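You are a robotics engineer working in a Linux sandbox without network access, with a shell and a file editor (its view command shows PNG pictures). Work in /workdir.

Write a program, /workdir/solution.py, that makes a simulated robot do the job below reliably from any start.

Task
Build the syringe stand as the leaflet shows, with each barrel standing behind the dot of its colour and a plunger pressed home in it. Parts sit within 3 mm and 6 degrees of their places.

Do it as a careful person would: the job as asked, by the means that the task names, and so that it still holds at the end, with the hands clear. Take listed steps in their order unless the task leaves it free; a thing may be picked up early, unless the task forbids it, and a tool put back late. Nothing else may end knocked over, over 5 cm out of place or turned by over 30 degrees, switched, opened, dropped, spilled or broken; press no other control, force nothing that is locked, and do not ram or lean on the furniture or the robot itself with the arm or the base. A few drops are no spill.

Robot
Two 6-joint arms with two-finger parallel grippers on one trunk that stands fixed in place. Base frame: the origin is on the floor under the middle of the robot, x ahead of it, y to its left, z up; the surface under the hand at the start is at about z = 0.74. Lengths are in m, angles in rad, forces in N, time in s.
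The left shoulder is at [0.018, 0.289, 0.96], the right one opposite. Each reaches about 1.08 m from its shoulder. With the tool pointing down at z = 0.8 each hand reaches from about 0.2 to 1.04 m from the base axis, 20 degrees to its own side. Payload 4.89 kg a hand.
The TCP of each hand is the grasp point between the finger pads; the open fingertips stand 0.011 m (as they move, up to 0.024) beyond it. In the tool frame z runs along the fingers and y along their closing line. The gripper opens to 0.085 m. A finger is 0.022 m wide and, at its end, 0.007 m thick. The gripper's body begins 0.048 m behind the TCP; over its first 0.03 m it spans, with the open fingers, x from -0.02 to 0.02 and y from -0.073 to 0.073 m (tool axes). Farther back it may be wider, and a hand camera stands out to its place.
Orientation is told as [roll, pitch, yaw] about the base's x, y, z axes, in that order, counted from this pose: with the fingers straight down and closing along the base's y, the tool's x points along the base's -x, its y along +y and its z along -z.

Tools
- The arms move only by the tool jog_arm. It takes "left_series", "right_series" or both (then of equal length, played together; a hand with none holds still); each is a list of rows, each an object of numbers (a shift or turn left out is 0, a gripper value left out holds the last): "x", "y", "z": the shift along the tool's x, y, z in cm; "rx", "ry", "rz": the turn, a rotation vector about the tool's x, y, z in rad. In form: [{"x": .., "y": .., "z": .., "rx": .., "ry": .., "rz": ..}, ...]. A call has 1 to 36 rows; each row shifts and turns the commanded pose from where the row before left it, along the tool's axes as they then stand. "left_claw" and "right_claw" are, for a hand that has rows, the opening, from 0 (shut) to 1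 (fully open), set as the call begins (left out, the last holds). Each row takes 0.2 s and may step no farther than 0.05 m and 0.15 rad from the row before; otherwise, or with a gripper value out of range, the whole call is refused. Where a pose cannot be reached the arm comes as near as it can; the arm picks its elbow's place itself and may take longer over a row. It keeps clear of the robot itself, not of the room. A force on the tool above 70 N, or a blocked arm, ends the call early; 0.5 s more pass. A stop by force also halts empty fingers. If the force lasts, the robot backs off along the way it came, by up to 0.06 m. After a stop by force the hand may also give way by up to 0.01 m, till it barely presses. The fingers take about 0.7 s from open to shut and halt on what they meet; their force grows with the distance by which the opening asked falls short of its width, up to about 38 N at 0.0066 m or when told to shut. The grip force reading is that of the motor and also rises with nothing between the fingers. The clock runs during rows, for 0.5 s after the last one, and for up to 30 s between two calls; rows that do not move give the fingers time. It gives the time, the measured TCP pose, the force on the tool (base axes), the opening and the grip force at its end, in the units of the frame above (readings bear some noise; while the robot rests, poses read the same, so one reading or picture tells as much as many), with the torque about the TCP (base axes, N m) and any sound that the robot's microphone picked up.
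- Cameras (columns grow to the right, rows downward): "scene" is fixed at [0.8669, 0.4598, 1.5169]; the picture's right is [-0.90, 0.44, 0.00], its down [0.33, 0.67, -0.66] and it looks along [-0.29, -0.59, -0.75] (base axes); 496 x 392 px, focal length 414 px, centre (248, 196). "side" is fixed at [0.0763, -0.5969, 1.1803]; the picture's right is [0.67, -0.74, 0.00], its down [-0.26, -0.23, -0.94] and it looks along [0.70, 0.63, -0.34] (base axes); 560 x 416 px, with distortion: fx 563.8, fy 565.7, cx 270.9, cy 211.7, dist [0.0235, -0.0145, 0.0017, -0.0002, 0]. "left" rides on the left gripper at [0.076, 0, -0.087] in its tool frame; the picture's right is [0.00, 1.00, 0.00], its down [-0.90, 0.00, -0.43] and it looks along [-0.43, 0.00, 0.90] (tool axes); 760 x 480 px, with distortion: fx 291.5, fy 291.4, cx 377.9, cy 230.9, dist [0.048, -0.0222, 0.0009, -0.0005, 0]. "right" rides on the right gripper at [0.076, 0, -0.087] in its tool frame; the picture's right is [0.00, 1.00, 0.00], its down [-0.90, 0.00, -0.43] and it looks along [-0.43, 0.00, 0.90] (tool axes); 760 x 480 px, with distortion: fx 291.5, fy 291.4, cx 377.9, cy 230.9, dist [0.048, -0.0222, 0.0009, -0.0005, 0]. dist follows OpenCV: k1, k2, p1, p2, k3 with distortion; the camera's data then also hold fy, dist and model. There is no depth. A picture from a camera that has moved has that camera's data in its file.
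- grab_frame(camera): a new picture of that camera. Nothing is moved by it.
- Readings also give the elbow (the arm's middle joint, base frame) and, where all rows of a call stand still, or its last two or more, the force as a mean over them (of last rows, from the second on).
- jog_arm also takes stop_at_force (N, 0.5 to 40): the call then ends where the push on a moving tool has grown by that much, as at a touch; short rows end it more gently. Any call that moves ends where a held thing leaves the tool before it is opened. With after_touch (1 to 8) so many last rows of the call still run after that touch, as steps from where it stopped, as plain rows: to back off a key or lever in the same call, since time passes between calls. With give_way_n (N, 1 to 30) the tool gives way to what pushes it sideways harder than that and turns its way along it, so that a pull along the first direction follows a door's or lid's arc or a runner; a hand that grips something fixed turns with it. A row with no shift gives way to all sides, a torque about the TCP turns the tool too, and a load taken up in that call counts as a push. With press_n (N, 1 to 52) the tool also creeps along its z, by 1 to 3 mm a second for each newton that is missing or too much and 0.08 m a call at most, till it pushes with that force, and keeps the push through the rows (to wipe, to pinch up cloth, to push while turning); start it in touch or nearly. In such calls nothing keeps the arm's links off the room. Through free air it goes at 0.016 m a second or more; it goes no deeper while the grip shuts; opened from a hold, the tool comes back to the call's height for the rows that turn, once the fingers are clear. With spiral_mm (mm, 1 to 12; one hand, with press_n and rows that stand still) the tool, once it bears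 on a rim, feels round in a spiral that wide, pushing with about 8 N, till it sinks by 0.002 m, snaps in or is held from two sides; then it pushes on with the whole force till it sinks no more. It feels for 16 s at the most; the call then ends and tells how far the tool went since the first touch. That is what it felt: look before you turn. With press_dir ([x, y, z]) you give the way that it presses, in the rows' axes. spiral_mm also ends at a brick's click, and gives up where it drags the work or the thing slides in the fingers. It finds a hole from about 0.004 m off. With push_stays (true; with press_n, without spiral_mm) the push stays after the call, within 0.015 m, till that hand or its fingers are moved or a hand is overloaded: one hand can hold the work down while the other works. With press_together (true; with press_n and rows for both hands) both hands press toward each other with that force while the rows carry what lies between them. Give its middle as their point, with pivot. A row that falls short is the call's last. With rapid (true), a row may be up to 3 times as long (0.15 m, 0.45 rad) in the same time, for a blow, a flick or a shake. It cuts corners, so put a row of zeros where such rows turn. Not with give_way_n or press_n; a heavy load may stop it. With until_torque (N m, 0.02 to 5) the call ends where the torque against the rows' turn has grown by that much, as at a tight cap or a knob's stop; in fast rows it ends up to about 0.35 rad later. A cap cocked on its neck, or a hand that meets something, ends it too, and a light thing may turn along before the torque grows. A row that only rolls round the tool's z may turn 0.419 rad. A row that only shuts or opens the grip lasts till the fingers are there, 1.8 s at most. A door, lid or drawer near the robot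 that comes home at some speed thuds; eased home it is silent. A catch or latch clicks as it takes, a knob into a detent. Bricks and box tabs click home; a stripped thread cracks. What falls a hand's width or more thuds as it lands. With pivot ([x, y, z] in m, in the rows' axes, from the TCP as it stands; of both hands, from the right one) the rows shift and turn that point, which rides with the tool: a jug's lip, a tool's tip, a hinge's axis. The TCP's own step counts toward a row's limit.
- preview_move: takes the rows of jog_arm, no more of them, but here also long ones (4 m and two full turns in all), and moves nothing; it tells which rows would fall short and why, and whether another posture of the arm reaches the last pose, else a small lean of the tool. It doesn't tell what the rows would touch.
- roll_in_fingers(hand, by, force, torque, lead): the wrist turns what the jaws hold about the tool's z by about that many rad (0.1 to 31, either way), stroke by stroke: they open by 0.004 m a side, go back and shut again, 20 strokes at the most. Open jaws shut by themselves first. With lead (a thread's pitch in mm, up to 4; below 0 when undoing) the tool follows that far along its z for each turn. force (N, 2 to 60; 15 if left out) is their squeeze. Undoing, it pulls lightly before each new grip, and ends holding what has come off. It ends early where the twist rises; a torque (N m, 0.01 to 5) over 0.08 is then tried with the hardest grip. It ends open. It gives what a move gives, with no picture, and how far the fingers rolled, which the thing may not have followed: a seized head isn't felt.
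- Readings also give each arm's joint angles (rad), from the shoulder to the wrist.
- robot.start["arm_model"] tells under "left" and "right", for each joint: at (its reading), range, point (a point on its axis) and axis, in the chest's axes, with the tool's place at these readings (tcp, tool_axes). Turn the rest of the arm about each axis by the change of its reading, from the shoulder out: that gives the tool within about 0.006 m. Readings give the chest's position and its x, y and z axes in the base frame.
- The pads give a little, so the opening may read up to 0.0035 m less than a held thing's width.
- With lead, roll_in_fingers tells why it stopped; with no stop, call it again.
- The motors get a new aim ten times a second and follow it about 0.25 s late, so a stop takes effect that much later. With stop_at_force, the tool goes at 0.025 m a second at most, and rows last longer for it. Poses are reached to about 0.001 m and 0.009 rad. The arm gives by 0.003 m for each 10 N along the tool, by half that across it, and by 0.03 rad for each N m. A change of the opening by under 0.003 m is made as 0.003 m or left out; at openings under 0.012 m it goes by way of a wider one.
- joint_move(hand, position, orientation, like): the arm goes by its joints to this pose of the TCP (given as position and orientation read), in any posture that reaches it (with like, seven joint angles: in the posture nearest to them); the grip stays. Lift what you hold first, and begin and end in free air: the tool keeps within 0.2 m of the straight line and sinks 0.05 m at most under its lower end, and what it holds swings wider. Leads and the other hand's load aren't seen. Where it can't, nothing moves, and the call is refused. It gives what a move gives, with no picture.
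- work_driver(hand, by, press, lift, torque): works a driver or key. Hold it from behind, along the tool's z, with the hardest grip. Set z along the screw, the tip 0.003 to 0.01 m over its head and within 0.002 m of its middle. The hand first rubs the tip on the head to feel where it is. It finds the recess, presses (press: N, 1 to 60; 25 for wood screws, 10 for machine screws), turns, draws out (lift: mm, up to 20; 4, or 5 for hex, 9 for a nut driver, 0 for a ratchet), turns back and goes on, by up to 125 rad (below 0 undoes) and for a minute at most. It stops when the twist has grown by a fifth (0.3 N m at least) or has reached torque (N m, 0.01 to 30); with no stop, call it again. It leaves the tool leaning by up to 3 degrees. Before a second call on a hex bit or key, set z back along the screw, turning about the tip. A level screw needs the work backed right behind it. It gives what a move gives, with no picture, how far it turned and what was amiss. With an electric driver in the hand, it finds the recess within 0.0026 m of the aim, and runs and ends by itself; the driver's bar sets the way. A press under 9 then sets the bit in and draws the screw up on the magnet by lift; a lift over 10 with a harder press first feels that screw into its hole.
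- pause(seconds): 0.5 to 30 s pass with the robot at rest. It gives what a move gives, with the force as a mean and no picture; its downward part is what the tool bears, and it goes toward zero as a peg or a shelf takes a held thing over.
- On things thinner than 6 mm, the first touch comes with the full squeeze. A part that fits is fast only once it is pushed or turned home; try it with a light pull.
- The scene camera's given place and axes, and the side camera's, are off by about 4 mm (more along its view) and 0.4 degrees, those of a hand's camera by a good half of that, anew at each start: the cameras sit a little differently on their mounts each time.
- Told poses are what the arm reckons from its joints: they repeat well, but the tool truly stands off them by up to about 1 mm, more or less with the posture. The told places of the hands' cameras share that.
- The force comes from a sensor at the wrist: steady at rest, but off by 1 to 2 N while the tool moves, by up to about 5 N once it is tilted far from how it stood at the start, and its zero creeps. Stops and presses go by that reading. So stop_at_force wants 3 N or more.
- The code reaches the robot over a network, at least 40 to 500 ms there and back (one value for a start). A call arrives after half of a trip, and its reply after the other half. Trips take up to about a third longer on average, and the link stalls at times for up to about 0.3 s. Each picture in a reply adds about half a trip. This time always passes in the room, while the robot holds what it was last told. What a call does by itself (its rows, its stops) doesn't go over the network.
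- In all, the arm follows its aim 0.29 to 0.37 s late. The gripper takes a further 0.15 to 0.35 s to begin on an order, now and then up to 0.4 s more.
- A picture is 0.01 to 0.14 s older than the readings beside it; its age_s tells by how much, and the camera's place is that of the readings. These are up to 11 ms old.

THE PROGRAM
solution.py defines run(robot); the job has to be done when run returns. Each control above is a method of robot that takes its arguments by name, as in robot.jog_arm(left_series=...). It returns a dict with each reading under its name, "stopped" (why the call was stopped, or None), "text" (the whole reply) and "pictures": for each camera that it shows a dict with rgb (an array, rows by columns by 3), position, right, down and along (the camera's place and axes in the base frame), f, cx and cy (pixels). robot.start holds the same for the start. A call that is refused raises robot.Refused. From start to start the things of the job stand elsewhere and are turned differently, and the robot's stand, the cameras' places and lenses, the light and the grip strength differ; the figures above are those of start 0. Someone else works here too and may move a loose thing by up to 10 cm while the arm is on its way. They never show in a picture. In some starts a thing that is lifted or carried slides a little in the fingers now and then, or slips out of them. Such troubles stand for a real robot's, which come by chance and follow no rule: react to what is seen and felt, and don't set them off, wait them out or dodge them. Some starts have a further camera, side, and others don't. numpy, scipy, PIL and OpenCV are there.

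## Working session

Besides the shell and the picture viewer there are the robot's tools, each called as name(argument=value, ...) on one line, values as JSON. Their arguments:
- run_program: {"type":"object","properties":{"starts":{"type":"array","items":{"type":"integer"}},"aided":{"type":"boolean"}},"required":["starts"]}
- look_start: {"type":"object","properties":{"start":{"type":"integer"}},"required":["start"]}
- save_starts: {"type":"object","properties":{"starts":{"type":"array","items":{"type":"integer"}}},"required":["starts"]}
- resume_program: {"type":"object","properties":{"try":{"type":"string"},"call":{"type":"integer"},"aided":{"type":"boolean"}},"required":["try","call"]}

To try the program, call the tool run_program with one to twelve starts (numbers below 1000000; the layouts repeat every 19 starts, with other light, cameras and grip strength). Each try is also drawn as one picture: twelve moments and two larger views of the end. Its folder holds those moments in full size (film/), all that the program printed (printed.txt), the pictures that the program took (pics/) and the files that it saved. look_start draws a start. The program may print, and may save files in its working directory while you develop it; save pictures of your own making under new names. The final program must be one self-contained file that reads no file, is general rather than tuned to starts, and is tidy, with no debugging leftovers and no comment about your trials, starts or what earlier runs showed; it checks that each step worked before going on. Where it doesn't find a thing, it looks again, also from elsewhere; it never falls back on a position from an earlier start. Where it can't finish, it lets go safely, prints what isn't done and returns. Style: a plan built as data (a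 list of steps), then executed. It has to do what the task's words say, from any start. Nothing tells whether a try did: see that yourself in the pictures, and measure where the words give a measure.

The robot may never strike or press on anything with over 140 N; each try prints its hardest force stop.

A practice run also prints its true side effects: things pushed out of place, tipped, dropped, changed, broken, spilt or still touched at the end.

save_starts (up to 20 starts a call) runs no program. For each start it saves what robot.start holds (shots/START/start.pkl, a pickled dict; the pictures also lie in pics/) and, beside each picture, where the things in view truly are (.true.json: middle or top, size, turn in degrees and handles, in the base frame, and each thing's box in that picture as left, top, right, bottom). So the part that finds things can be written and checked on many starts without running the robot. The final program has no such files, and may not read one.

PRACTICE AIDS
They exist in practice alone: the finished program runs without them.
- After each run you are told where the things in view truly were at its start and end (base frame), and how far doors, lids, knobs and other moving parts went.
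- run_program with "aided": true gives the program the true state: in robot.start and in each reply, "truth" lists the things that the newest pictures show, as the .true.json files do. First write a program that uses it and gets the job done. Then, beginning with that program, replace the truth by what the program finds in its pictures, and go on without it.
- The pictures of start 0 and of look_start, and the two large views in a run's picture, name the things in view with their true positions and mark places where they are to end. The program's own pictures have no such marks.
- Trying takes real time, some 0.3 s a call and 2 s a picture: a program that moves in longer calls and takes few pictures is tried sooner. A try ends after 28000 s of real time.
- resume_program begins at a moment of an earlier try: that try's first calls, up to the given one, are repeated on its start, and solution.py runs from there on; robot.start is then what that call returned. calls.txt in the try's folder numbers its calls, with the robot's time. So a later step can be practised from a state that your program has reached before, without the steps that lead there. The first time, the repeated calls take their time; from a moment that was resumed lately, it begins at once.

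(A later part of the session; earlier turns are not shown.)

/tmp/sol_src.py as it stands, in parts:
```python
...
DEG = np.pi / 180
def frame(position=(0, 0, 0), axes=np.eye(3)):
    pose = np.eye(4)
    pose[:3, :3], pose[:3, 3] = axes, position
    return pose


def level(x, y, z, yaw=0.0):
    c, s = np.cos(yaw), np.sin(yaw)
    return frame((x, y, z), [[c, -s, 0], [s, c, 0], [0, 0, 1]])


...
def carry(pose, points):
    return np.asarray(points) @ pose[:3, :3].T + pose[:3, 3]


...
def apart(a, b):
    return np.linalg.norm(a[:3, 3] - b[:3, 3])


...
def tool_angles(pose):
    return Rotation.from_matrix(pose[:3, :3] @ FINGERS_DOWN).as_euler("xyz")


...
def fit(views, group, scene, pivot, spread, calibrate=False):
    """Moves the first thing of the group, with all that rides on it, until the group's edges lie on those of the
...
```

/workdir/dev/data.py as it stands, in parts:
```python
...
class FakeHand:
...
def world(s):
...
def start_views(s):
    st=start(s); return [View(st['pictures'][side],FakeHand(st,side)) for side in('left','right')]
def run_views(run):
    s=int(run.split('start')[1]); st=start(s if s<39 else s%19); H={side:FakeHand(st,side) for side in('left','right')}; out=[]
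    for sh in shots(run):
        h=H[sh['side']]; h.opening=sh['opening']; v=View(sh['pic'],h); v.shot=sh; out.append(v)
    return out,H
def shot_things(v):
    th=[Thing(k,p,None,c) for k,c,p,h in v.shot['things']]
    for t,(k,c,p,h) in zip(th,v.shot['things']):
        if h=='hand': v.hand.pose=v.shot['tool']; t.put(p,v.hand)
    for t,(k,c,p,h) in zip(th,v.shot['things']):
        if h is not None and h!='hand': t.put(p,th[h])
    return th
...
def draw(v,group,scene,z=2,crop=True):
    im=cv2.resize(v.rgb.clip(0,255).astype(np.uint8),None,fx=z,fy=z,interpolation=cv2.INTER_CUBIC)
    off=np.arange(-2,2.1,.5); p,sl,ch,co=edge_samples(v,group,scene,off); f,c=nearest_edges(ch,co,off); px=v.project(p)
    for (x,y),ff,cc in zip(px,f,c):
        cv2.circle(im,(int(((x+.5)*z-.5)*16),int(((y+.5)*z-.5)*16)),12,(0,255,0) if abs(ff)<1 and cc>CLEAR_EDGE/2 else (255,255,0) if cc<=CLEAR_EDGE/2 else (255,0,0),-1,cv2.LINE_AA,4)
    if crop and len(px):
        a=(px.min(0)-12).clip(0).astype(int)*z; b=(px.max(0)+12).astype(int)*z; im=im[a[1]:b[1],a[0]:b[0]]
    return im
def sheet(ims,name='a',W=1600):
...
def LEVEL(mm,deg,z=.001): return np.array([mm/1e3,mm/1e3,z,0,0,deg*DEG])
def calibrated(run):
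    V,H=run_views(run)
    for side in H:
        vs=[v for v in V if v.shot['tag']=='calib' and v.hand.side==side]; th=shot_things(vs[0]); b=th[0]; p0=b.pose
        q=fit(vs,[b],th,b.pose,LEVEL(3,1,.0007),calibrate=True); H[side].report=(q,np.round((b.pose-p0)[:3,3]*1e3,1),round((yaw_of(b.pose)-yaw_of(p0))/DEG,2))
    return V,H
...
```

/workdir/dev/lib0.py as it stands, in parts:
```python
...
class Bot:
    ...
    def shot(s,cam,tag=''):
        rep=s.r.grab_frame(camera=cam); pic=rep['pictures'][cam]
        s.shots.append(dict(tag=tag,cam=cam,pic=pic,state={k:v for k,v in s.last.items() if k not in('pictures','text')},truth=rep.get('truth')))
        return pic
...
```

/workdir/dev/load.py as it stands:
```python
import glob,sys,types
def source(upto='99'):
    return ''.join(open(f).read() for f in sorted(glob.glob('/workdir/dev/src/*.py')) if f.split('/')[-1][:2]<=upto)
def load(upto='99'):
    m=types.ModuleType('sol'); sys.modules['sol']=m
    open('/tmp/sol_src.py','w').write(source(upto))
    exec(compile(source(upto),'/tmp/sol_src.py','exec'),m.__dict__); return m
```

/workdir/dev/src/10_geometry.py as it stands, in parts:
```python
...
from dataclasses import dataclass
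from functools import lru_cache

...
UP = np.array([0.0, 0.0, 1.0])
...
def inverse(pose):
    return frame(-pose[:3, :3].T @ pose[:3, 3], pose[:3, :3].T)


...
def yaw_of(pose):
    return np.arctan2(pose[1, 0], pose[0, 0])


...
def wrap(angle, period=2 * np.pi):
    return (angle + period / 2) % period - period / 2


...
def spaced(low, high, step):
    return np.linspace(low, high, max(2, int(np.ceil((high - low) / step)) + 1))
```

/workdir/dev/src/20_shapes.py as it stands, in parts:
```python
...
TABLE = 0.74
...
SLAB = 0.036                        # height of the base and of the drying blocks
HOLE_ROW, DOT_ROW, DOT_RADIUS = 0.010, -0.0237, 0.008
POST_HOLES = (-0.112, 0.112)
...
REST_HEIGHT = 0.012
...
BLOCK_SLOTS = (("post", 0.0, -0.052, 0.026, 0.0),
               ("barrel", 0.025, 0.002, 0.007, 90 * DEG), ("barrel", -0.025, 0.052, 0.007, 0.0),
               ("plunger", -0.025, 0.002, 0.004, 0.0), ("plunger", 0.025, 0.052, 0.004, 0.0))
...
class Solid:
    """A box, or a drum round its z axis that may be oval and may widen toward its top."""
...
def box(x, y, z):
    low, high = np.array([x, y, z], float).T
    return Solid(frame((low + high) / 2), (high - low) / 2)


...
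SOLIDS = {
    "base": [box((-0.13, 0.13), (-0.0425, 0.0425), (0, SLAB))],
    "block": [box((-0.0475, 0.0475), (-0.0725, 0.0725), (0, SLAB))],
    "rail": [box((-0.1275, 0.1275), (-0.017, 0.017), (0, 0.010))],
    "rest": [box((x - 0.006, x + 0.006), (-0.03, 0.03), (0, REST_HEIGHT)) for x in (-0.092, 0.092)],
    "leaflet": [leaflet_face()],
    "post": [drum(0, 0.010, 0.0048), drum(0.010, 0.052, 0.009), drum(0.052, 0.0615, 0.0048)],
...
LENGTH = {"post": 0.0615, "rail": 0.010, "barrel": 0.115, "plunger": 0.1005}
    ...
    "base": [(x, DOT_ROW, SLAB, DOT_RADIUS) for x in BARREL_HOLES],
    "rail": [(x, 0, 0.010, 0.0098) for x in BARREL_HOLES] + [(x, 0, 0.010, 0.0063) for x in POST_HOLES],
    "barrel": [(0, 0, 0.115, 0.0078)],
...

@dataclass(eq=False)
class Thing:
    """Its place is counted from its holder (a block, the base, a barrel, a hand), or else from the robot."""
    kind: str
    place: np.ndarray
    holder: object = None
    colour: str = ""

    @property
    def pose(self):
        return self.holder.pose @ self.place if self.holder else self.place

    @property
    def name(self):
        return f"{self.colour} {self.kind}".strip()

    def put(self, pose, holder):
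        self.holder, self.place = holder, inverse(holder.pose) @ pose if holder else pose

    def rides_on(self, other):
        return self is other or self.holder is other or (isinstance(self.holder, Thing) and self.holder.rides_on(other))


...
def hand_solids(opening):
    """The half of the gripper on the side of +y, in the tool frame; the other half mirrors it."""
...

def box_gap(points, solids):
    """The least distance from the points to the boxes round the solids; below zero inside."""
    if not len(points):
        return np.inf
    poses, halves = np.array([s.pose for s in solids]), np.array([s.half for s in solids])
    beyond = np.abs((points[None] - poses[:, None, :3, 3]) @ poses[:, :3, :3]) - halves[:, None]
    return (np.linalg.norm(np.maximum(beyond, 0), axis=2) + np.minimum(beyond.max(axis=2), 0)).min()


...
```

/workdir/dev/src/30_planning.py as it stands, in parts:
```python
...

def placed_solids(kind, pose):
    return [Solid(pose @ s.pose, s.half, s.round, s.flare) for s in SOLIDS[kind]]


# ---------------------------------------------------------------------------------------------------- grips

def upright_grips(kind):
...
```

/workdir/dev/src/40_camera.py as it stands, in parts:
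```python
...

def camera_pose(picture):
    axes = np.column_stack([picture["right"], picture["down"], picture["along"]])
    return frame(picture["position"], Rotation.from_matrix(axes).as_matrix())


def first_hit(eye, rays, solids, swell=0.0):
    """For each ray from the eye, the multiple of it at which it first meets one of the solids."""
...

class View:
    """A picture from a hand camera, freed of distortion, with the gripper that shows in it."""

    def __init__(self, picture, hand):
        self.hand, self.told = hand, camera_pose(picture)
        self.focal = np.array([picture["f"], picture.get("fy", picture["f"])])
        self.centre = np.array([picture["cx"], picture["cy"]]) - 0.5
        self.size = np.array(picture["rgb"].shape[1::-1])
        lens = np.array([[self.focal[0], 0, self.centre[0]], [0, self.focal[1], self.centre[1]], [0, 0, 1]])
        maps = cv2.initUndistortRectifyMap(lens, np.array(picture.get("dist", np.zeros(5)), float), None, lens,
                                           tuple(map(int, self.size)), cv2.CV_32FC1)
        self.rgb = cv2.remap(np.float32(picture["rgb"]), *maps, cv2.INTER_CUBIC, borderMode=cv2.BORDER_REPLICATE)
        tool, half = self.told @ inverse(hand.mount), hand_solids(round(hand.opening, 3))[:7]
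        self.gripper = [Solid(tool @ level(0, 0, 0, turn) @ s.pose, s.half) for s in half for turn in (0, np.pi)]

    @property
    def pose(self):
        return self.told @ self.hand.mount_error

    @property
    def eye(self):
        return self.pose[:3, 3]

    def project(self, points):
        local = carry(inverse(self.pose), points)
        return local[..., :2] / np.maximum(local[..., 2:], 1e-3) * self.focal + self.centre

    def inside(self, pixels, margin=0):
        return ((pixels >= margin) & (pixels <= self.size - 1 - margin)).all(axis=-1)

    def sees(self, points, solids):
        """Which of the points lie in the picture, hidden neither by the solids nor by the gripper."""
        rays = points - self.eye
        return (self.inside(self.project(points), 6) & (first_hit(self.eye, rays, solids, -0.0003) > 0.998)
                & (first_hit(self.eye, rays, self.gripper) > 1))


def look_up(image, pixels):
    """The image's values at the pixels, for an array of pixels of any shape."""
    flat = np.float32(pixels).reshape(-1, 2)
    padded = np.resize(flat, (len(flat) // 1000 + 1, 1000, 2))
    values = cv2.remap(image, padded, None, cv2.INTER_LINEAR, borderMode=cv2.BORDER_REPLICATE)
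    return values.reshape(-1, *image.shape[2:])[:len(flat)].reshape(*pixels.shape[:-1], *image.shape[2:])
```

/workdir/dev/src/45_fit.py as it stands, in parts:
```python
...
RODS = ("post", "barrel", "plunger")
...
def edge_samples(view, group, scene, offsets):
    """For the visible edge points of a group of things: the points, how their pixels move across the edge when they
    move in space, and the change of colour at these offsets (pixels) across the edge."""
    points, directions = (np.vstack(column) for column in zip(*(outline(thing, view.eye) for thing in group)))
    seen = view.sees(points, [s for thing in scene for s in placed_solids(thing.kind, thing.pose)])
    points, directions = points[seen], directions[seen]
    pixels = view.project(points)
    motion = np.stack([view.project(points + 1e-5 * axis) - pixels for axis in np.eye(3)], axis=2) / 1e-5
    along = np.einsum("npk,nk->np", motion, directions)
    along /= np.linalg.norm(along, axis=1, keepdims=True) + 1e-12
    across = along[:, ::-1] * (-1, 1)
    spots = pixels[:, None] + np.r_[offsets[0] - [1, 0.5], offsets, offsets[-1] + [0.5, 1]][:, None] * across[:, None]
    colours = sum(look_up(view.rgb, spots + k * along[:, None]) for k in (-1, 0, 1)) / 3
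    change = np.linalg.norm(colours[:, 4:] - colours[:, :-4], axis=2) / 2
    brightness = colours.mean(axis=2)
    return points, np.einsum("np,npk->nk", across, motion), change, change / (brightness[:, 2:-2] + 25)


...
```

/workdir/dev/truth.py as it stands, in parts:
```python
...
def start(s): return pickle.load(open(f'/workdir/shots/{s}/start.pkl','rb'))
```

```bash
cd /workdir/dev && sed -i 's/HOLE_ROW, DOT_ROW, DOT_RADIUS = 0.010, -0.0237, 0.008/HOLE_ROW, DOT_ROW, DOT_RADIUS = 0.010, -0.0237, 0.0077/; s/box((-0.1275, 0.1275), (-0.017, 0.017), (0, 0.010))/box((-0.127, 0.127), (-0.017, 0.017), (0, 0.010))/; s/(x, 0, 0.010, 0.0098)/(x, 0, 0.010, 0.0097)/; s/(x, 0, 0.010, 0.0063)/(x, 0, 0.010, 0.006)/' src/20_shapes.py && cat > t_hand.py <<'EOF'
from data import *
NAMES={'base':'syringe stand base','block':'drying block','rail':'stand rail','post':'stand post','barrel':'syringe barrel','plunger':'syringe plunger'}
def true_of(v,t):
    c=carry(t.pose,(0,0,LENGTH.get(t.kind,SLAB)/2)); m=[u for u in v.shot['truth'] if u['name']==NAMES[t.kind]]
    if not m: return None,None
    u=min(m,key=lambda u:np.linalg.norm(u['centre']-c)); return u,c-u['centre']
ims=[]; E={}
for s in range(4):
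    V,H=calibrated(f'011_start{s}')
    for v in V:
        th=shot_things(v); tag,step=v.shot['tag'],v.shot['step']; held=[t for t in th if t.holder is v.hand]
        if not held or tag not in('lifted','hover'): continue
        t=held[0]; tool=v.shot['tool']
        ref=th[0] if tag=='hover' else min([u for u in th if u.kind in('block','base')],key=lambda u:apart(u.pose,tool))
        qr=fit([v],[u for u in th if u.rides_on(ref) and u.kind!='plunger'],th,ref.pose,LEVEL(3,1)); ur,er=true_of(v,ref)
        pivot=tool@frame((0,0,.012))
        q=fit([v],[t],th,pivot,[.003,.0005,.003,.3*DEG,3*DEG,(.3 if t.kind!='rail' else .1)*DEG]); u,e=true_of(v,t)
        if ur is None or u is None: continue
        d=(e-er)*1e3; hd=tool_angles(tool)[2]; dl=level(0,0,0,-hd)[:3,:3]@d
        lean=np.degrees(np.arcsin((level(0,0,0,-hd)@t.pose)[0,2]))
        print(s,'%-13s %-6s'%(step,tag),'ref %.2f %3d'%qr,'part %.2f %3d'%q,'err fwd/side/up',np.round(dl,1),'lean %.1f true %d'%(lean,u['tilt']))
        E.setdefault(t.kind,[]).append(np.r_[dl,lean if u['tilt']==0 else np.nan])
        if s==3 and (tag=='hover' and len(ims)<7): ims.append(draw(v,[t],th,3))
for k,a in E.items(): print(k,np.round(np.nanmedian(a,0),2),np.round(np.nanstd(a,0),2))
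sheet(ims)
EOF
python t_hand.py | cut -c1-130
```

```text
0 post          lifted ref 0.84 123 part 0.84  61 err fwd/side/up [-0.9 -0.3  0.2] lean -2.6 true 0
0 post          hover  ref 0.92 250 part 0.67  61 err fwd/side/up [-0.4 -0.1 -0.7] lean -1.9 true 0
0 post          lifted ref 0.80 106 part 0.50  52 err fwd/side/up [ 0.5 -1.6 -0.4] lean -1.2 true 1
0 post          hover  ref 0.81 181 part 0.77  53 err fwd/side/up [ 0.5  0.4 -0.7] lean -2.2 true 1
0 rail          lifted ref 0.98 139 part 0.79 200 err fwd/side/up [ 0.5 -0.3  0.2] lean -0.0 true 0
0 rail          hover  ref 0.97 138 part 0.77 200 err fwd/side/up [-0.   0.2 -0.1] lean -0.3 true 0
0 blue barrel   lifted ref 0.77 182 part 0.74 117 err fwd/side/up [ 3.9 -0.5 -2.3] lean -1.2 true 0
0 blue barrel   hover  ref 0.85 213 part 0.66 115 err fwd/side/up [ 1.3  0.  -1.9] lean 0.4 true 1
0 red barrel    lifted ref 0.84 109 part 0.51 108 err fwd/side/up [ 0.3 -0.6  0.3] lean -0.2 true 1
0 red barrel    hover  ref 0.76 612 part 0.71 102 err fwd/side/up [ 1.1  0.2 -2.3] lean 0.9 true 3
0 yellow barrel lifted ref 0.98 126 part 0.70 164 err fwd/side/up [ 0.5 -0.2 -0.1] lean -0.9 true 1
0 yellow barrel hover  ref 0.92 407 part 0.75 116 err fwd/side/up [ 1.8 -0.2 -0.3] lean 2.0 true 1
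0 green barrel  lifted ref 1.00  48 part 0.68  90 err fwd/side/up [-0.8 -0.4  0.9] lean -3.0 true 0
0 green barrel  hover  ref 0.80 717 part 0.59 109 err fwd/side/up [-0.2  0.1  0.5] lean -1.7 true 0
0 plunger       lifted ref 0.98  84 part 0.62  87 err fwd/side/up [ 1.5 -0.7 -0.6] lean -0.8 true 0
0 plunger       hover  ref 0.73 540 part 0.57  80 err fwd/side/up [ 0.3  0.3 -0.1] lean -1.2 true 0
0 plunger       lifted ref 1.00  51 part 0.56  91 err fwd/side/up [ 0.3 -0.7 -0.5] lean -1.2 true 0
0 plunger       hover  ref 0.73 539 part 0.71  79 err fwd/side/up [ 0.4  0.  -0. ] lean -2.1 true 0
0 plunger       lifted ref 0.94 106 part 0.77  99 err fwd/side/up [-0.5 -0.3  0. ] lean -1.8 true 0
0 plunger       hover  ref 0.84 518 part 0.61  98 err fwd/side/up [ 0.4 -0.3  0.1] lean -0.8 true 0
0 plunger       lifted ref 1.00  53 part 0.76  99 err fwd/side/up [ 0.1 -0.1  0.3] lean -1.6 true 0
0 plunger       hover  ref 0.84 587 part 0.66  99 err fwd/side/up [ 0.7 -0.7 -0.3] lean -0.5 true 0
1 post          lifted ref 0.90 179 part 0.70  67 err fwd/side/up [ 2.5 -1.  -0.9] lean -0.6 true 0
1 post          hover  ref 0.86 274 part 0.70  67 err fwd/side/up [ 3.3 -0.2 -0.9] lean -0.1 true 0
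1 post          lifted ref 0.70 106 part 0.93  56 err fwd/side/up [ 0.8 -0.1 -0.6] lean -1.7 true 0
1 post          hover  ref 0.85 206 part 0.77  57 err fwd/side/up [-0.1  0.  -0.4] lean -1.5 true 0
1 rail          lifted ref 0.00   6 part 0.81 204 err fwd/side/up [ 0.5 -0.9 -1. ] lean -0.1 true 0
1 rail          hover  ref 0.93 148 part 0.72 206 err fwd/side/up [ 1.1 -0.2 -1.1] lean 0.1 true 0
1 blue barrel   lifted ref 0.82 176 part 0.50 104 err fwd/side/up [19.  -0.4  2. ] lean 3.4 true 39
1 red barrel    lifted ref 0.76 138 part 0.83 101 err fwd/side/up [ 0.2 -0.4 -0.1] lean 0.9 true 0
1 red barrel    hover  ref 0.72 558 part 0.55 100 err fwd/side/up [1.9 1.  1. ] lean -3.4 true 2
1 yellow barrel lifted ref 0.98  50 part 0.80  84 err fwd/side/up [ 1.4 -0.6  0.5] lean 0.0 true 0
1 yellow barrel hover  ref 0.80 586 part 0.84 107 err fwd/side/up [ 0.4 -0.1  0.4] lean 0.4 true 0
2 post          lifted ref 0.71 185 part 0.59  61 err fwd/side/up [-0.2  0.8 -0.8] lean -1.9 true 1
2 post          hover  ref 0.98 198 part 0.76  62 err fwd/side/up [-0.8 -0.2 -0.5] lean -2.3 true 1
2 post          lifted ref 0.85 168 part 0.73  64 err fwd/side/up [ 2.7  0.6 -0.5] lean 0.2 true 0
2 post          hover  ref 0.97 190 part 0.67  64 err fwd/side/up [ 0.8  0.5 -1. ] lean 0.1 true 1
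2 rail          lifted ref 0.98 113 part 0.55 210 err fwd/side/up [-0.8 -0.1 -0.2] lean -0.5 true 0
2 rail          hover  ref 0.98 131 part 0.65 210 err fwd/side/up [ 1.4  0.1 -1.2] lean -0.5 true 0
2 red barrel    lifted ref 0.78 139 part 0.86  98 err fwd/side/up [ 0.6 -0.2  0.1] lean 1.4 true 0
2 red barrel    hover  ref 0.86 591 part 0.65  98 err fwd/side/up [-1.3  0.7  0.5] lean -0.5 true 0
2 blue barrel   lifted ref 0.73 109 part 0.65 102 err fwd/side/up [ 3.9  0.1 -1.2] lean -0.5 true 0
2 blue barrel   hover  ref 0.68 225 part 0.63  92 err fwd/side/up [-1.7  0.2 -0.1] lean -0.7 true 0
2 green barrel  lifted ref 1.00  51 part 0.78 116 err fwd/side/up [ 2.7 -1.   0.9] lean -3.6 true 1
2 green barrel  hover  ref 0.77 681 part 0.61 132 err fwd/side/up [-2.   1.9  0.6] lean -4.3 true 2
2 yellow barrel lifted ref 0.98 125 part 0.78 144 err fwd/side/up [0.  0.3 0.1] lean -1.9 true 0
2 yellow barrel hover  ref 0.92 385 part 0.67 119 err fwd/side/up [-0.4 -0.1 -0.2] lean 0.6 true 0
2 plunger       lifted ref 0.99  69 part 0.73  96 err fwd/side/up [ 0.1 -0.  -0.3] lean -0.8 true 0
2 plunger       hover  ref 0.73 636 part 0.55 102 err fwd/side/up [0.4 0.6 0.3] lean -0.6 true 0
2 plunger       lifted ref 0.89  74 part 0.67  99 err fwd/side/up [ 1.7  0.4 -2.9] lean -3.4 true 0
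2 plunger       hover  ref 0.76 601 part 0.67 101 err fwd/side/up [ 0.9  0.3 -0. ] lean -0.2 true 0
2 plunger       lifted ref 1.00  70 part 0.68 101 err fwd/side/up [ 1.3 -0.2 -0. ] lean -0.1 true 0
2 plunger       hover  ref 0.69 568 part 0.72 101 err fwd/side/up [ 0.5 -1.   0.6] lean -0.5 true 0
2 plunger       lifted ref 0.98  51 part 0.74  89 err fwd/side/up [ 0.8 -0.2  0.1] lean -0.8 true 0
2 plunger       hover  ref 0.78 549 part 0.82  89 err fwd/side/up [ 1.2  0.3 -0.3] lean -0.6 true 0
3 post          lifted ref 0.95 105 part 0.62  55 err fwd/side/up [ 0.3 -0.4 -0.7] lean -1.4 true 0
3 post          hover  ref 0.93 227 part 0.82  56 err fwd/side/up [-0.3 -0.2 -0.4] lean -1.6 true 0
3 post          lifted ref 0.85 108 part 0.68  53 err fwd/side/up [ 0.4 -0.6 -0.2] lean -1.7 true 0
3 post          hover  ref 0.97 191 part 0.66  53 err fwd/side/up [ 1.1 -0.5 -0.6] lean -1.4 true 0
3 rail          lifted ref 0.99 101 part 0.71 194 err fwd/side/up [ 0.3  0.2 -1.2] lean -1.1 true 0
3 rail          hover  ref 0.99 127 part 0.58 192 err fwd/side/up [ 0.7  0.2 -2.1] lean -0.9 true 0
3 red barrel    lifted ref 0.77 182 part 0.76 113 err fwd/side/up [ 3.4 -0.5 -2.8] lean 0.1 true 0
3 red barrel    hover  ref 0.83 215 part 0.79 116 err fwd/side/up [ 1.9 -0.3 -2. ] lean 0.4 true 0
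3 blue barrel   lifted ref 0.91 110 part 0.59 100 err fwd/side/up [ 3.8 -0.7 -1.7] lean -1.2 true 0
3 blue barrel   hover  ref 0.69 233 part 0.57 100 err fwd/side/up [ 3.5 -0.2 -0.7] lean -1.4 true 0
3 green barrel  lifted ref 1.00 118 part 0.77 113 err fwd/side/up [ 4.4 -0.7 -1.1] lean 0.1 true 0
3 green barrel  hover  ref 0.91 262 part 0.65 107 err fwd/side/up [ 0.7  0.3 -2.2] lean -0.5 true 0
3 yellow barrel lifted ref 0.98  48 part 0.74  95 err fwd/side/up [ 3.6 -0.8  0.5] lean -2.6 true 0
3 yellow barrel hover  ref 0.67 741 part 0.81 104 err fwd/side/up [ 0.2 -0.5  0.2] lean 1.1 true 0
3 plunger       lifted ref 0.80  85 part 0.57  87 err fwd/side/up [ 5.6 -1.9 -2.3] lean -0.4 true 0
3 plunger       hover  ref 0.73 621 part 0.45  88 err fwd/side/up [ 0.5 -1.  -0.3] lean -0.3 true 0
3 plunger       lifted ref 1.00  56 part 0.68  80 err fwd/side/up [1.4 0.  0. ] lean -0.8 true 0
3 plunger       hover  ref 0.70 608 part 0.81  79 err fwd/side/up [ 1.  -0.1  0.3] lean -0.6 true 0
3 plunger       lifted ref 0.96  82 part 0.80 122 err fwd/side/up [ 1.2 -0.8  0.1] lean -1.0 true 0
3 plunger       hover  ref 0.68 594 part 0.71 122 err fwd/side/up [-0.2 -0.6  0.2] lean -1.1 true 0
3 plunger       lifted ref 0.97  70 part 0.95  88 err fwd/side/up [1.5 0.2 0.3] lean -0.4 true 0
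3 plunger       hover  ref 0.65 580 part 0.88  89 err fwd/side/up [ 0.7 -0.5  0.8] lean 0.1 true 1
post [ 0.45 -0.21 -0.61 -1.5 ] [1.2  0.58 0.3  0.79]
rail [ 0.52  0.02 -1.04 -0.39] [0.62 0.34 0.69 0.4 ]
barrel [ 1.07 -0.21 -0.06 -0.47] [3.69 0.58 1.19 1.18]
plunger [ 0.7  -0.18 -0.   -0.79] [1.12 0.56 0.79 0.73]
```

View /workdir/view/a.png

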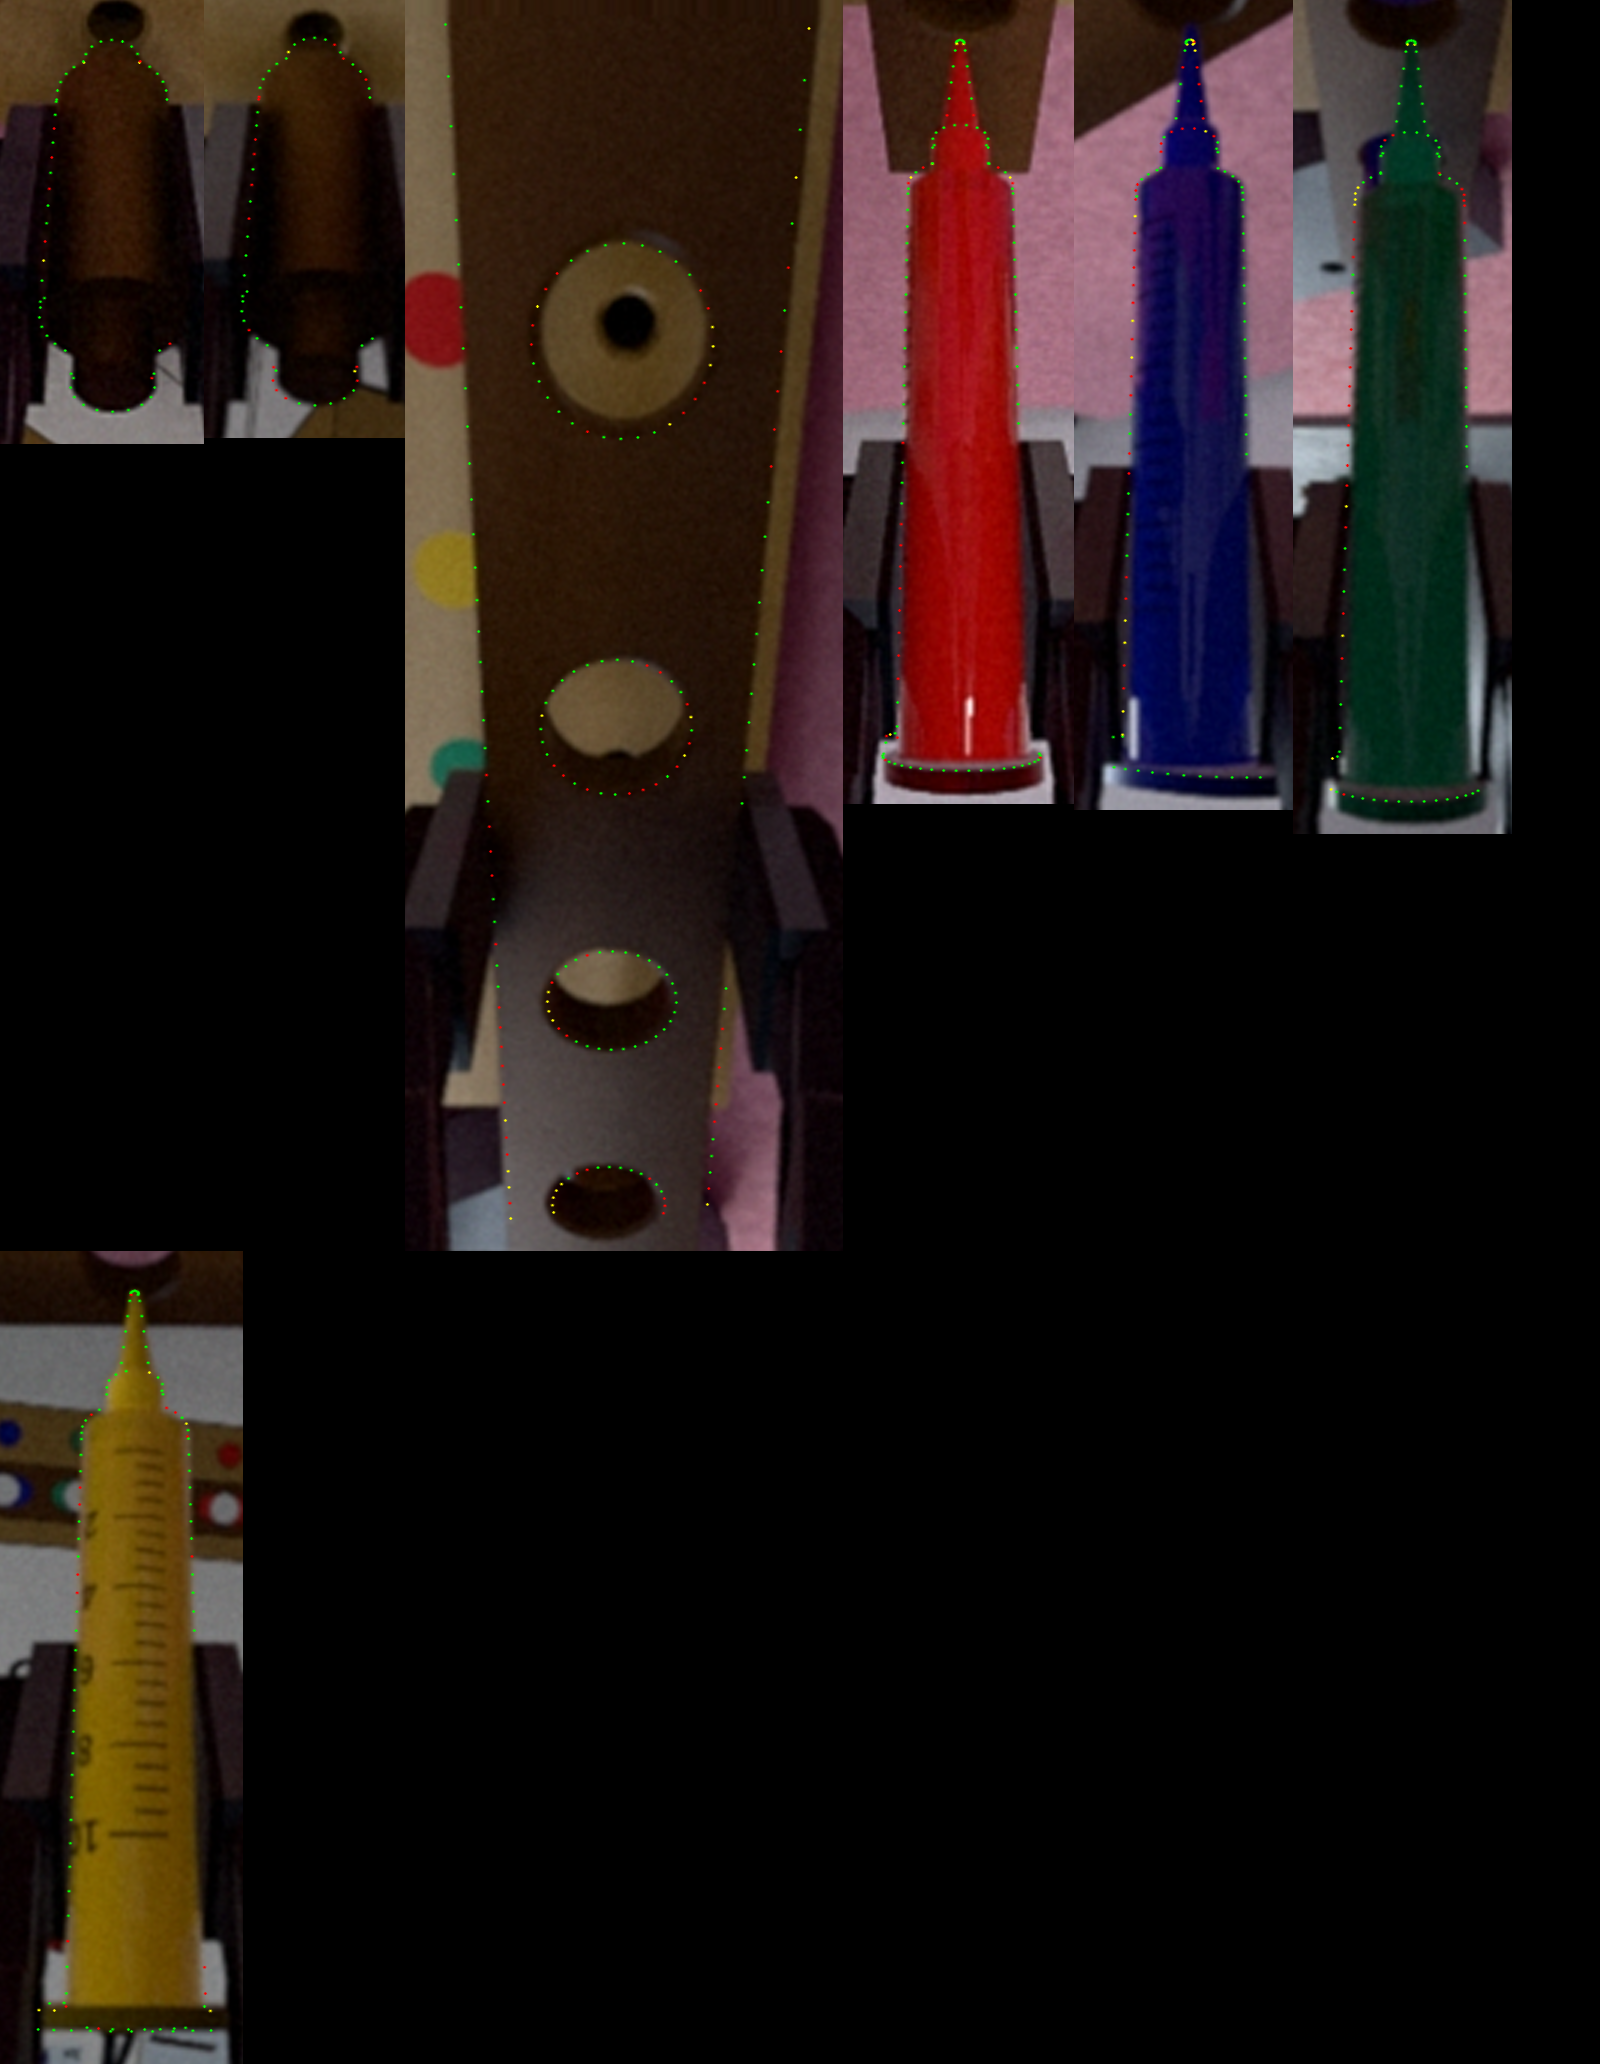

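```bash
cd /workdir
python - <<'EOF'
s=open('dev/src/40_camera.py').read()
a=s.index('class View:'); b=s.index('def look_up')
s=s[:a]+'''class View:
    """A picture from a hand camera, freed of distortion, with the parts of the robot that may show in it."""

    def __init__(self, picture, hand, robot_solids):
        self.hand, self.told, self.robot_solids = hand, camera_pose(picture), robot_solids
        self.correction = np.eye(4)
        self.focal = np.array([picture["f"], picture.get("fy", picture["f"])])
        self.centre = np.array([picture["cx"], picture["cy"]]) - 0.5
        self.size = np.array(picture["rgb"].shape[1::-1])
        lens = np.array([[self.focal[0], 0, self.centre[0]], [0, self.focal[1], self.centre[1]], [0, 0, 1]])
        maps = cv2.initUndistortRectifyMap(lens, np.array(picture.get("dist", np.zeros(5)), float), None, lens,
                                           tuple(map(int, self.size)), cv2.CV_32FC1)
        self.rgb = cv2.remap(np.float32(picture["rgb"]), *maps, cv2.INTER_CUBIC, borderMode=cv2.BORDER_REPLICATE)

    @property
    def pose(self):
        return self.correction @ self.told @ self.hand.mount_error

    @property
    def eye(self):
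        return self.pose[:3, 3]

    @cached_property
    def tones(self):
        """For each pixel the logarithms of red over green, of blue over green and of the brightness."""
        logs = np.log(cv2.GaussianBlur(self.rgb, (0, 0), 0.8).clip(0) + 6)
        return np.dstack([logs[..., 0] - logs[..., 1], logs[..., 2] - logs[..., 1], logs.mean(axis=2)])

    def likeness(self, colour, pixels):
        """From 0 to 1: how well the pixels agree with a colour."""
        middle, width = np.float32(TONES[colour])
        offset = (look_up(self.tones, pixels) - self.hand.table_tone - middle) / width
        return 1 / (1 + ((offset ** 2).sum(axis=-1) / 4) ** 3)

    def project(self, points):
        local = carry(inverse(self.pose), points)
        return local[..., :2] / np.maximum(local[..., 2:], 1e-3) * self.focal + self.centre

    def inside(self, pixels):
        return ((pixels >= 6) & (pixels <= self.size - 7)).all(axis=-1)

    def sees(self, points, solids):
        """Which of the points lie in the picture, hidden neither by the solids nor by the robot."""
        rays = points - self.eye
        return (self.inside(self.project(points)) & (first_hit(self.eye, rays, solids, -0.0003) > 0.998)
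                & (first_hit(self.eye, rays, self.robot_solids, 0.0005) > 1))

    def depths(self, solids):
        """A depth picture, at a quarter of the size, of the solids and the robot."""
        pixels = np.dstack(np.meshgrid(*(np.arange(0, n, 4) for n in self.size)))
        rays = np.dstack([(pixels - self.centre) / self.focal, np.ones(pixels.shape[:2])]) @ self.pose[:3, :3].T
        hits = first_hit(self.eye, rays.reshape(-1, 3), solids + self.robot_solids, 0.002)
        return np.float32(np.minimum(hits, 9).reshape(pixels.shape[:2]))


'''+s[b:]
s=s.replace('''def camera_pose(picture):''','''# Colours as tones (see View.tones) less those of the table, which cancels the light: the middle and the width of each.
TONES = {
    "table": ((0, 0, 0), (0.07, 0.05, 0.6)),
    "base": ((-0.14, -0.55, -0.25), (0.11, 0.17, 0.4)),
    "block": ((-0.41, -0.03, -0.4), (0.09, 0.06, 0.35)),
    "rail": ((0.1, -0.75, -1.25), (0.17, 0.3, 0.4)),
    "leaflet": ((-0.33, -0.125, 0.1), (0.07, 0.045, 0.3)),
    "post": ((0.2, -0.95, -1.3), (0.18, 0.38, 0.55)),
    "plunger": ((-0.3, -0.04, -0.15), (0.1, 0.07, 0.6)),
    "red": ((1.5, -0.1, -1.2), (0.5, 0.4, 0.7)),
    "yellow": ((-0.08, -1.8, -0.6), (0.15, 0.5, 0.45)),
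    "green": ((-1.5, -0.45, -1.0), (0.55, 0.25, 0.6)),
    "blue": ((-0.35, 1.45, -1.2), (0.6, 0.5, 0.7)),
}


def camera_pose(picture):''')
open('dev/src/40_camera.py','w').write(s)
s=open('dev/src/10_geometry.py').read()
s=s.replace("from functools import lru_cache","from functools import cached_property, lru_cache")
open('dev/src/10_geometry.py','w').write(s)
s=open('dev/src/20_shapes.py').read()
s=s.replace('''def box_gap(points''','''def gripper_solids(pose, opening):
    return [Solid(pose @ level(0, 0, 0, turn) @ half.pose, half.half)
            for half in hand_solids(round(opening, 3))[:7] for turn in (0, np.pi)]


def box_gap(points''')
s=s.replace('''    def put(self, pose, holder):''','''    @property
    def solids(self):
        return placed_solids(self.kind, self.pose)

    def put(self, pose, holder):''')
s=s.replace('''@dataclass(eq=False)
class Thing:''','''def placed_solids(kind, pose):
    return [Solid(pose @ s.pose, s.half, s.round, s.flare) for s in SOLIDS[kind]]


@dataclass(eq=False)
class Thing:''')
s=s.replace('''    "rail": [(x, 0, 0.010, 0.0097)''','''    "block": [(x, y, SLAB, 0.0078 if kind == "plunger" else 0.0056) for kind, x, y, _, _ in BLOCK_SLOTS],
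    "rail": [(x, 0, 0.010, 0.0097)''')
s=s.replace('''    "rest": [box((x - 0.006, x + 0.006), (-0.03, 0.03), (0, REST_HEIGHT)) for x in (-0.092, 0.092)],''',
'''    "rest": [box((x - 0.006, x + 0.006), (-0.03, 0.03), (0, REST_HEIGHT)) for x in (-0.092, 0.092)]
            + [box((-0.086, 0.086), (-0.006, 0.006), (0, 0.004))],''')
open('dev/src/20_shapes.py','w').write(s)
s=open('dev/src/30_planning.py').read()
a=s.index('def placed_solids'); b=s.index('# ---------------------------------------------------------------------------------------------------- grips')
open('dev/src/30_planning.py','w').write(s[:a]+s[b:])
s=open('dev/src/45_fit.py').read()
s=s.replace("[s for thing in scene for s in placed_solids(thing.kind, thing.pose)]","[solid for thing in scene for solid in thing.solids]")
open('dev/src/45_fit.py','w').write(s)
s=open('dev/data.py').read()
s=s.replace("st=start(s); return [View(st['pictures'][side],FakeHand(st,side)) for side in('left','right')]",
"""st=start(s); H=[FakeHand(st,side) for side in('left','right')]; V=[View(st['pictures'][h.side],h,gripper_solids(h.pose,.0853)) for h in H]
    for v in V: v.hand.table_tone=table_tone(v)
    return V""")
s=s.replace("v=View(sh['pic'],h); v.shot=sh; out.append(v)","v=View(sh['pic'],h,sh.get('solids') or gripper_solids(sh['tool'],sh['opening'])); v.shot=sh; out.append(v)\n        if not hasattr(h,'table_tone'): h.table_tone=table_tone(v)")
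open('dev/data.py','w').write(s)
EOF
cat > dev/src/50_search.py <<'EOF'
# ---------------------------------------------------------------------------------------------------- searching by colour

CELL = 0.003
GROUND = np.dstack(np.meshgrid(np.arange(0.33, 1.14, CELL), np.arange(-0.66, 0.66, CELL)))
# What a thing shows from above: length, width, and the heights over the table at which that face may lie.
FACES = {"base": (0.26, 0.085, (SLAB,)), "block": (0.095, 0.145, (SLAB,)), "leaflet": (0.42, 0.03, (0.0,)),
         "rail": (0.254, 0.034, (0.020, 0.008, 0.044)), "post": (0.05, 0.018, (0.009, 0.045)),
         "barrel": (0.095, 0.018, (0.009, 0.027, 0.045)), "plunger": (0.092, 0.013, (0.008, 0.027, 0.044))}


def table_tone(view):
    """Most of what lies before the robot is bare table."""
    points = np.array(list(itertools.product(spaced(0.55, 0.9, 0.01), spaced(-0.4, 0.4, 0.01), [TABLE])))
    return np.median(look_up(view.tones, view.project(points[view.sees(points, [])])), axis=0)


def ground_maps(views, colour, heights, known):
    """For each height a map from above of where the pictures show the colour, leaving out the known things."""
    total, count = np.zeros((2, len(heights), *GROUND.shape[:2]), np.float32)
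    for view in views:
        depths = view.depths([solid for thing in known for solid in thing.solids])
        for layer, height in enumerate(heights):
            points = np.dstack([GROUND, np.full(GROUND.shape[:2], TABLE + height)])
            pixels = view.project(points)
            seen = view.inside(pixels) & (look_up(depths, pixels / 4) > 8)
            total[layer] += seen * view.likeness(colour, pixels)
            count[layer] += seen
    return total / np.maximum(count, 1)


def face_template(length, width, yaw):
    """Counts the colour inside a rectangle for it, and the colour in a rim round it against it."""
    reach = np.ceil(np.hypot(length + 0.024, width + 0.024) / 2 / CELL)
    x, y = np.meshgrid(*[np.arange(-reach, reach + 1) * CELL] * 2)
    beyond = np.maximum(abs(x * np.cos(yaw) + y * np.sin(yaw)) - length / 2, abs(y * np.cos(yaw) - x * np.sin(yaw)) - width / 2)
    inner = np.clip(0.5 - beyond / CELL, 0, 1)
    rim = np.clip(0.5 - (beyond - 0.012) / CELL, 0, 1) - inner
    return np.float32(inner / inner.sum() - rim / rim.sum())


def likely_faces(views, thing, known, most):
    """The poses at which the thing's upper face may lie, best first; a half turn is left open."""
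    length, width, heights = FACES[thing.kind]
    maps = ground_maps(views, thing.colour or thing.kind, heights, known)
    best, choice = np.zeros(GROUND.shape[:2]), np.zeros((*GROUND.shape[:2], 2))
    for yaw in np.arange(0, np.pi, 0.012 / max(length, width)):
        template = face_template(length, width, yaw)
        for height, ground in zip(heights, maps):
            score = cv2.filter2D(ground, -1, template, borderType=cv2.BORDER_CONSTANT)
            choice[score > best] = height, yaw
            best = np.maximum(best, score)
    faces = []
    while len(faces) < most and best.max() > 0.15:
        cell = np.unravel_index(best.argmax(), best.shape)
        faces.append(level(*GROUND[cell], TABLE + choice[cell][0], choice[cell][1]))
        best[np.linalg.norm(GROUND - GROUND[cell], axis=2) < max(0.03, width)] = 0
    return faces


def poses_under(kind, face):
    """The two poses, a half turn apart, of a thing whose upper face lies so."""
    if kind in RODS:
        middle = LENGTH[kind] - FACES[kind][0] / 2 if kind != "post" else LENGTH[kind] / 2
        local = frame((-middle, 0, 0), [[0, 0, 1], [1, 0, 0], [0, 1, 0]])
    else:
        local = frame({"rail": (0, 0, -0.008), "leaflet": (0, -FACES[kind][1] / 2, 0)}.get(kind, (0, 0, -SLAB)))
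    return [face @ level(0, 0, 0, turn) @ local for turn in (0, np.pi)]


def colour_share(views, colour, points, scene):
    """How well the colour shows at those of the points that are in sight."""
    solids = [solid for thing in scene for solid in thing.solids]
    shares = np.concatenate([view.likeness(colour, view.project(points))[view.sees(points, solids)] for view in views])
    return shares.mean() if len(shares) else 0.0


def core(thing):
    """Points inside a part, where its own colour shows."""
    if thing.kind == "rail":
        return carry(thing.pose, list(itertools.product(spaced(-0.12, 0.12, 0.02), (-0.013, 0.013), [0.01])))
    low = {"post": 0.013, "barrel": 0.032, "plunger": 0.012}[thing.kind]
    return carry(thing.pose, np.outer(spaced(low, LENGTH[thing.kind] - 0.01, 0.004), UP))


EOF
cat > dev/t_search.py <<'EOF'
from data import *
import time
def err(p,t,period=np.pi): return '%4.1f %4.1f'%(apart(p,t.pose)*1e3,wrap(yaw_of(p)-yaw_of(t.pose),period)/DEG)
def test(V,th,tag):
    t0=time.time(); out=tag; known=[]
    for kind,n in(('base',1),('block',2),('rail',1),('leaflet',1)):
        t=Thing(kind,np.eye(4)); F=likely_faces(V,t,[],n+1); T=[u for u in th if u.kind==kind]
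        out+=' | '+kind[:2]
        for f in F[:n]:
            if not T: continue
            u=min(T,key=lambda u:apart(u.pose,f)); p=min(poses_under(kind,f),key=lambda p:abs(wrap(yaw_of(p)-yaw_of(u.pose))))
            out+=' '+err(p,u)
    print(out,'%.1fs'%(time.time()-t0))
for s in range(4):
    V,H=run_views(f'011_start{s}'); test(V[:2],world(s),f'run{s}')
for s in range(4,39,2): test(start_views(s),world(s),'%4d'%s)
EOF
cd dev && python t_search.py
```

```text
run0 | ba  5.1  1.1 | bl 12.6  4.5  4.1  1.5 | ra  4.5 -0.3 | le 3.0s
run1 | ba  7.8 -3.9 | bl  7.5  5.1 38.1 -88.6 | ra 13.0  0.8 | le 191.2 -1.0 2.9s
run2 | ba  5.7 -4.5 | bl  2.1  2.4  5.4 -1.4 | ra 26.5 -0.6 | le 3.0s
run3 | ba  4.5 -1.4 | bl 500.6 -27.9  6.9  0.5 | ra 12.2 -1.0 | le 2.4s
   4 | ba 28.6  0.1 | bl  0.7  0.3 18.4 29.5 | ra  4.1 -0.1 | le 2.5s
   6 | ba 15.1 -0.1 | bl  3.2 -1.1  2.3  0.1 | ra 58.7 -1.3 | le  3.2 -0.2 2.9s
   8 | ba  5.7 -1.2 | bl  2.6 -0.2  5.1 -1.4 | ra  2.2  0.4 | le 3.0s
  10 | ba  0.0  1.6 | bl 15.2  2.1 27.4  0.6 | ra  3.0  0.0 | le 3.0s
  12 | ba 54.6 25.6 | bl  4.9 -2.6  4.0 -2.4 | ra  4.5 -1.6 | le 3.0s
  14 | ba  2.8  0.3 | bl  3.0  1.1  2.0 -0.6 | ra  3.0  0.7 | le 178.8  7.7 3.2s
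  16 | ba  3.0  0.8 | bl  2.3 -1.4  2.8 -3.2 | ra  2.2  0.5 | le 196.7 -14.0 2.9s
  18 | ba 20.0 -0.3 | bl  5.6  4.1  3.6  2.1 | ra  2.0  1.6 | le 588.0 -11.0 2.5s
  20 | ba 25.2 12.0 | bl  3.1  1.4  1.5  0.3 | ra 13.3  0.8 | le 208.7 -1.0 2.4s
  22 | ba  1.4 -1.4 | bl  0.6  0.5  1.7 -1.1 | ra  2.8 -1.0 | le 2.5s
  24 | ba 21.2 -1.4 | bl 461.7 13.1  4.4 -1.1 | ra 15.0 -0.1 | le 2.8s
  26 | ba  2.2 -1.9 | bl  5.2 -1.6  0.9 -1.2 | ra  3.6 -0.4 | le 2.9s
  28 | ba 71.5 -40.4 | bl 10.0 -0.7 14.9  2.3 | ra  2.2 -0.0 | le 3.1s
  30 | ba 19.1  1.6 | bl  1.3  1.9  2.6 -1.6 | ra  3.6  0.6 | le 3.1s
  32 | ba 14.4  8.3 | bl  1.9  1.1  1.9  0.6 | ra  4.1  1.9 | le 2.9s
  34 | ba  1.0 -2.1 | bl  3.6  1.6  4.6 -0.2 | ra  1.4 -0.1 | le  4.5 -1.4 3.0s
  36 | ba  9.9  0.8 | bl  4.3 -0.1  5.4 -2.0 | ra  1.0 -0.5 | le 748.3 -88.4 2.7s
  38 | ba 18.4  6.4 | bl  3.7 -0.2  9.2  1.5 | ra  1.4 -0.3 | le 2.6s
```

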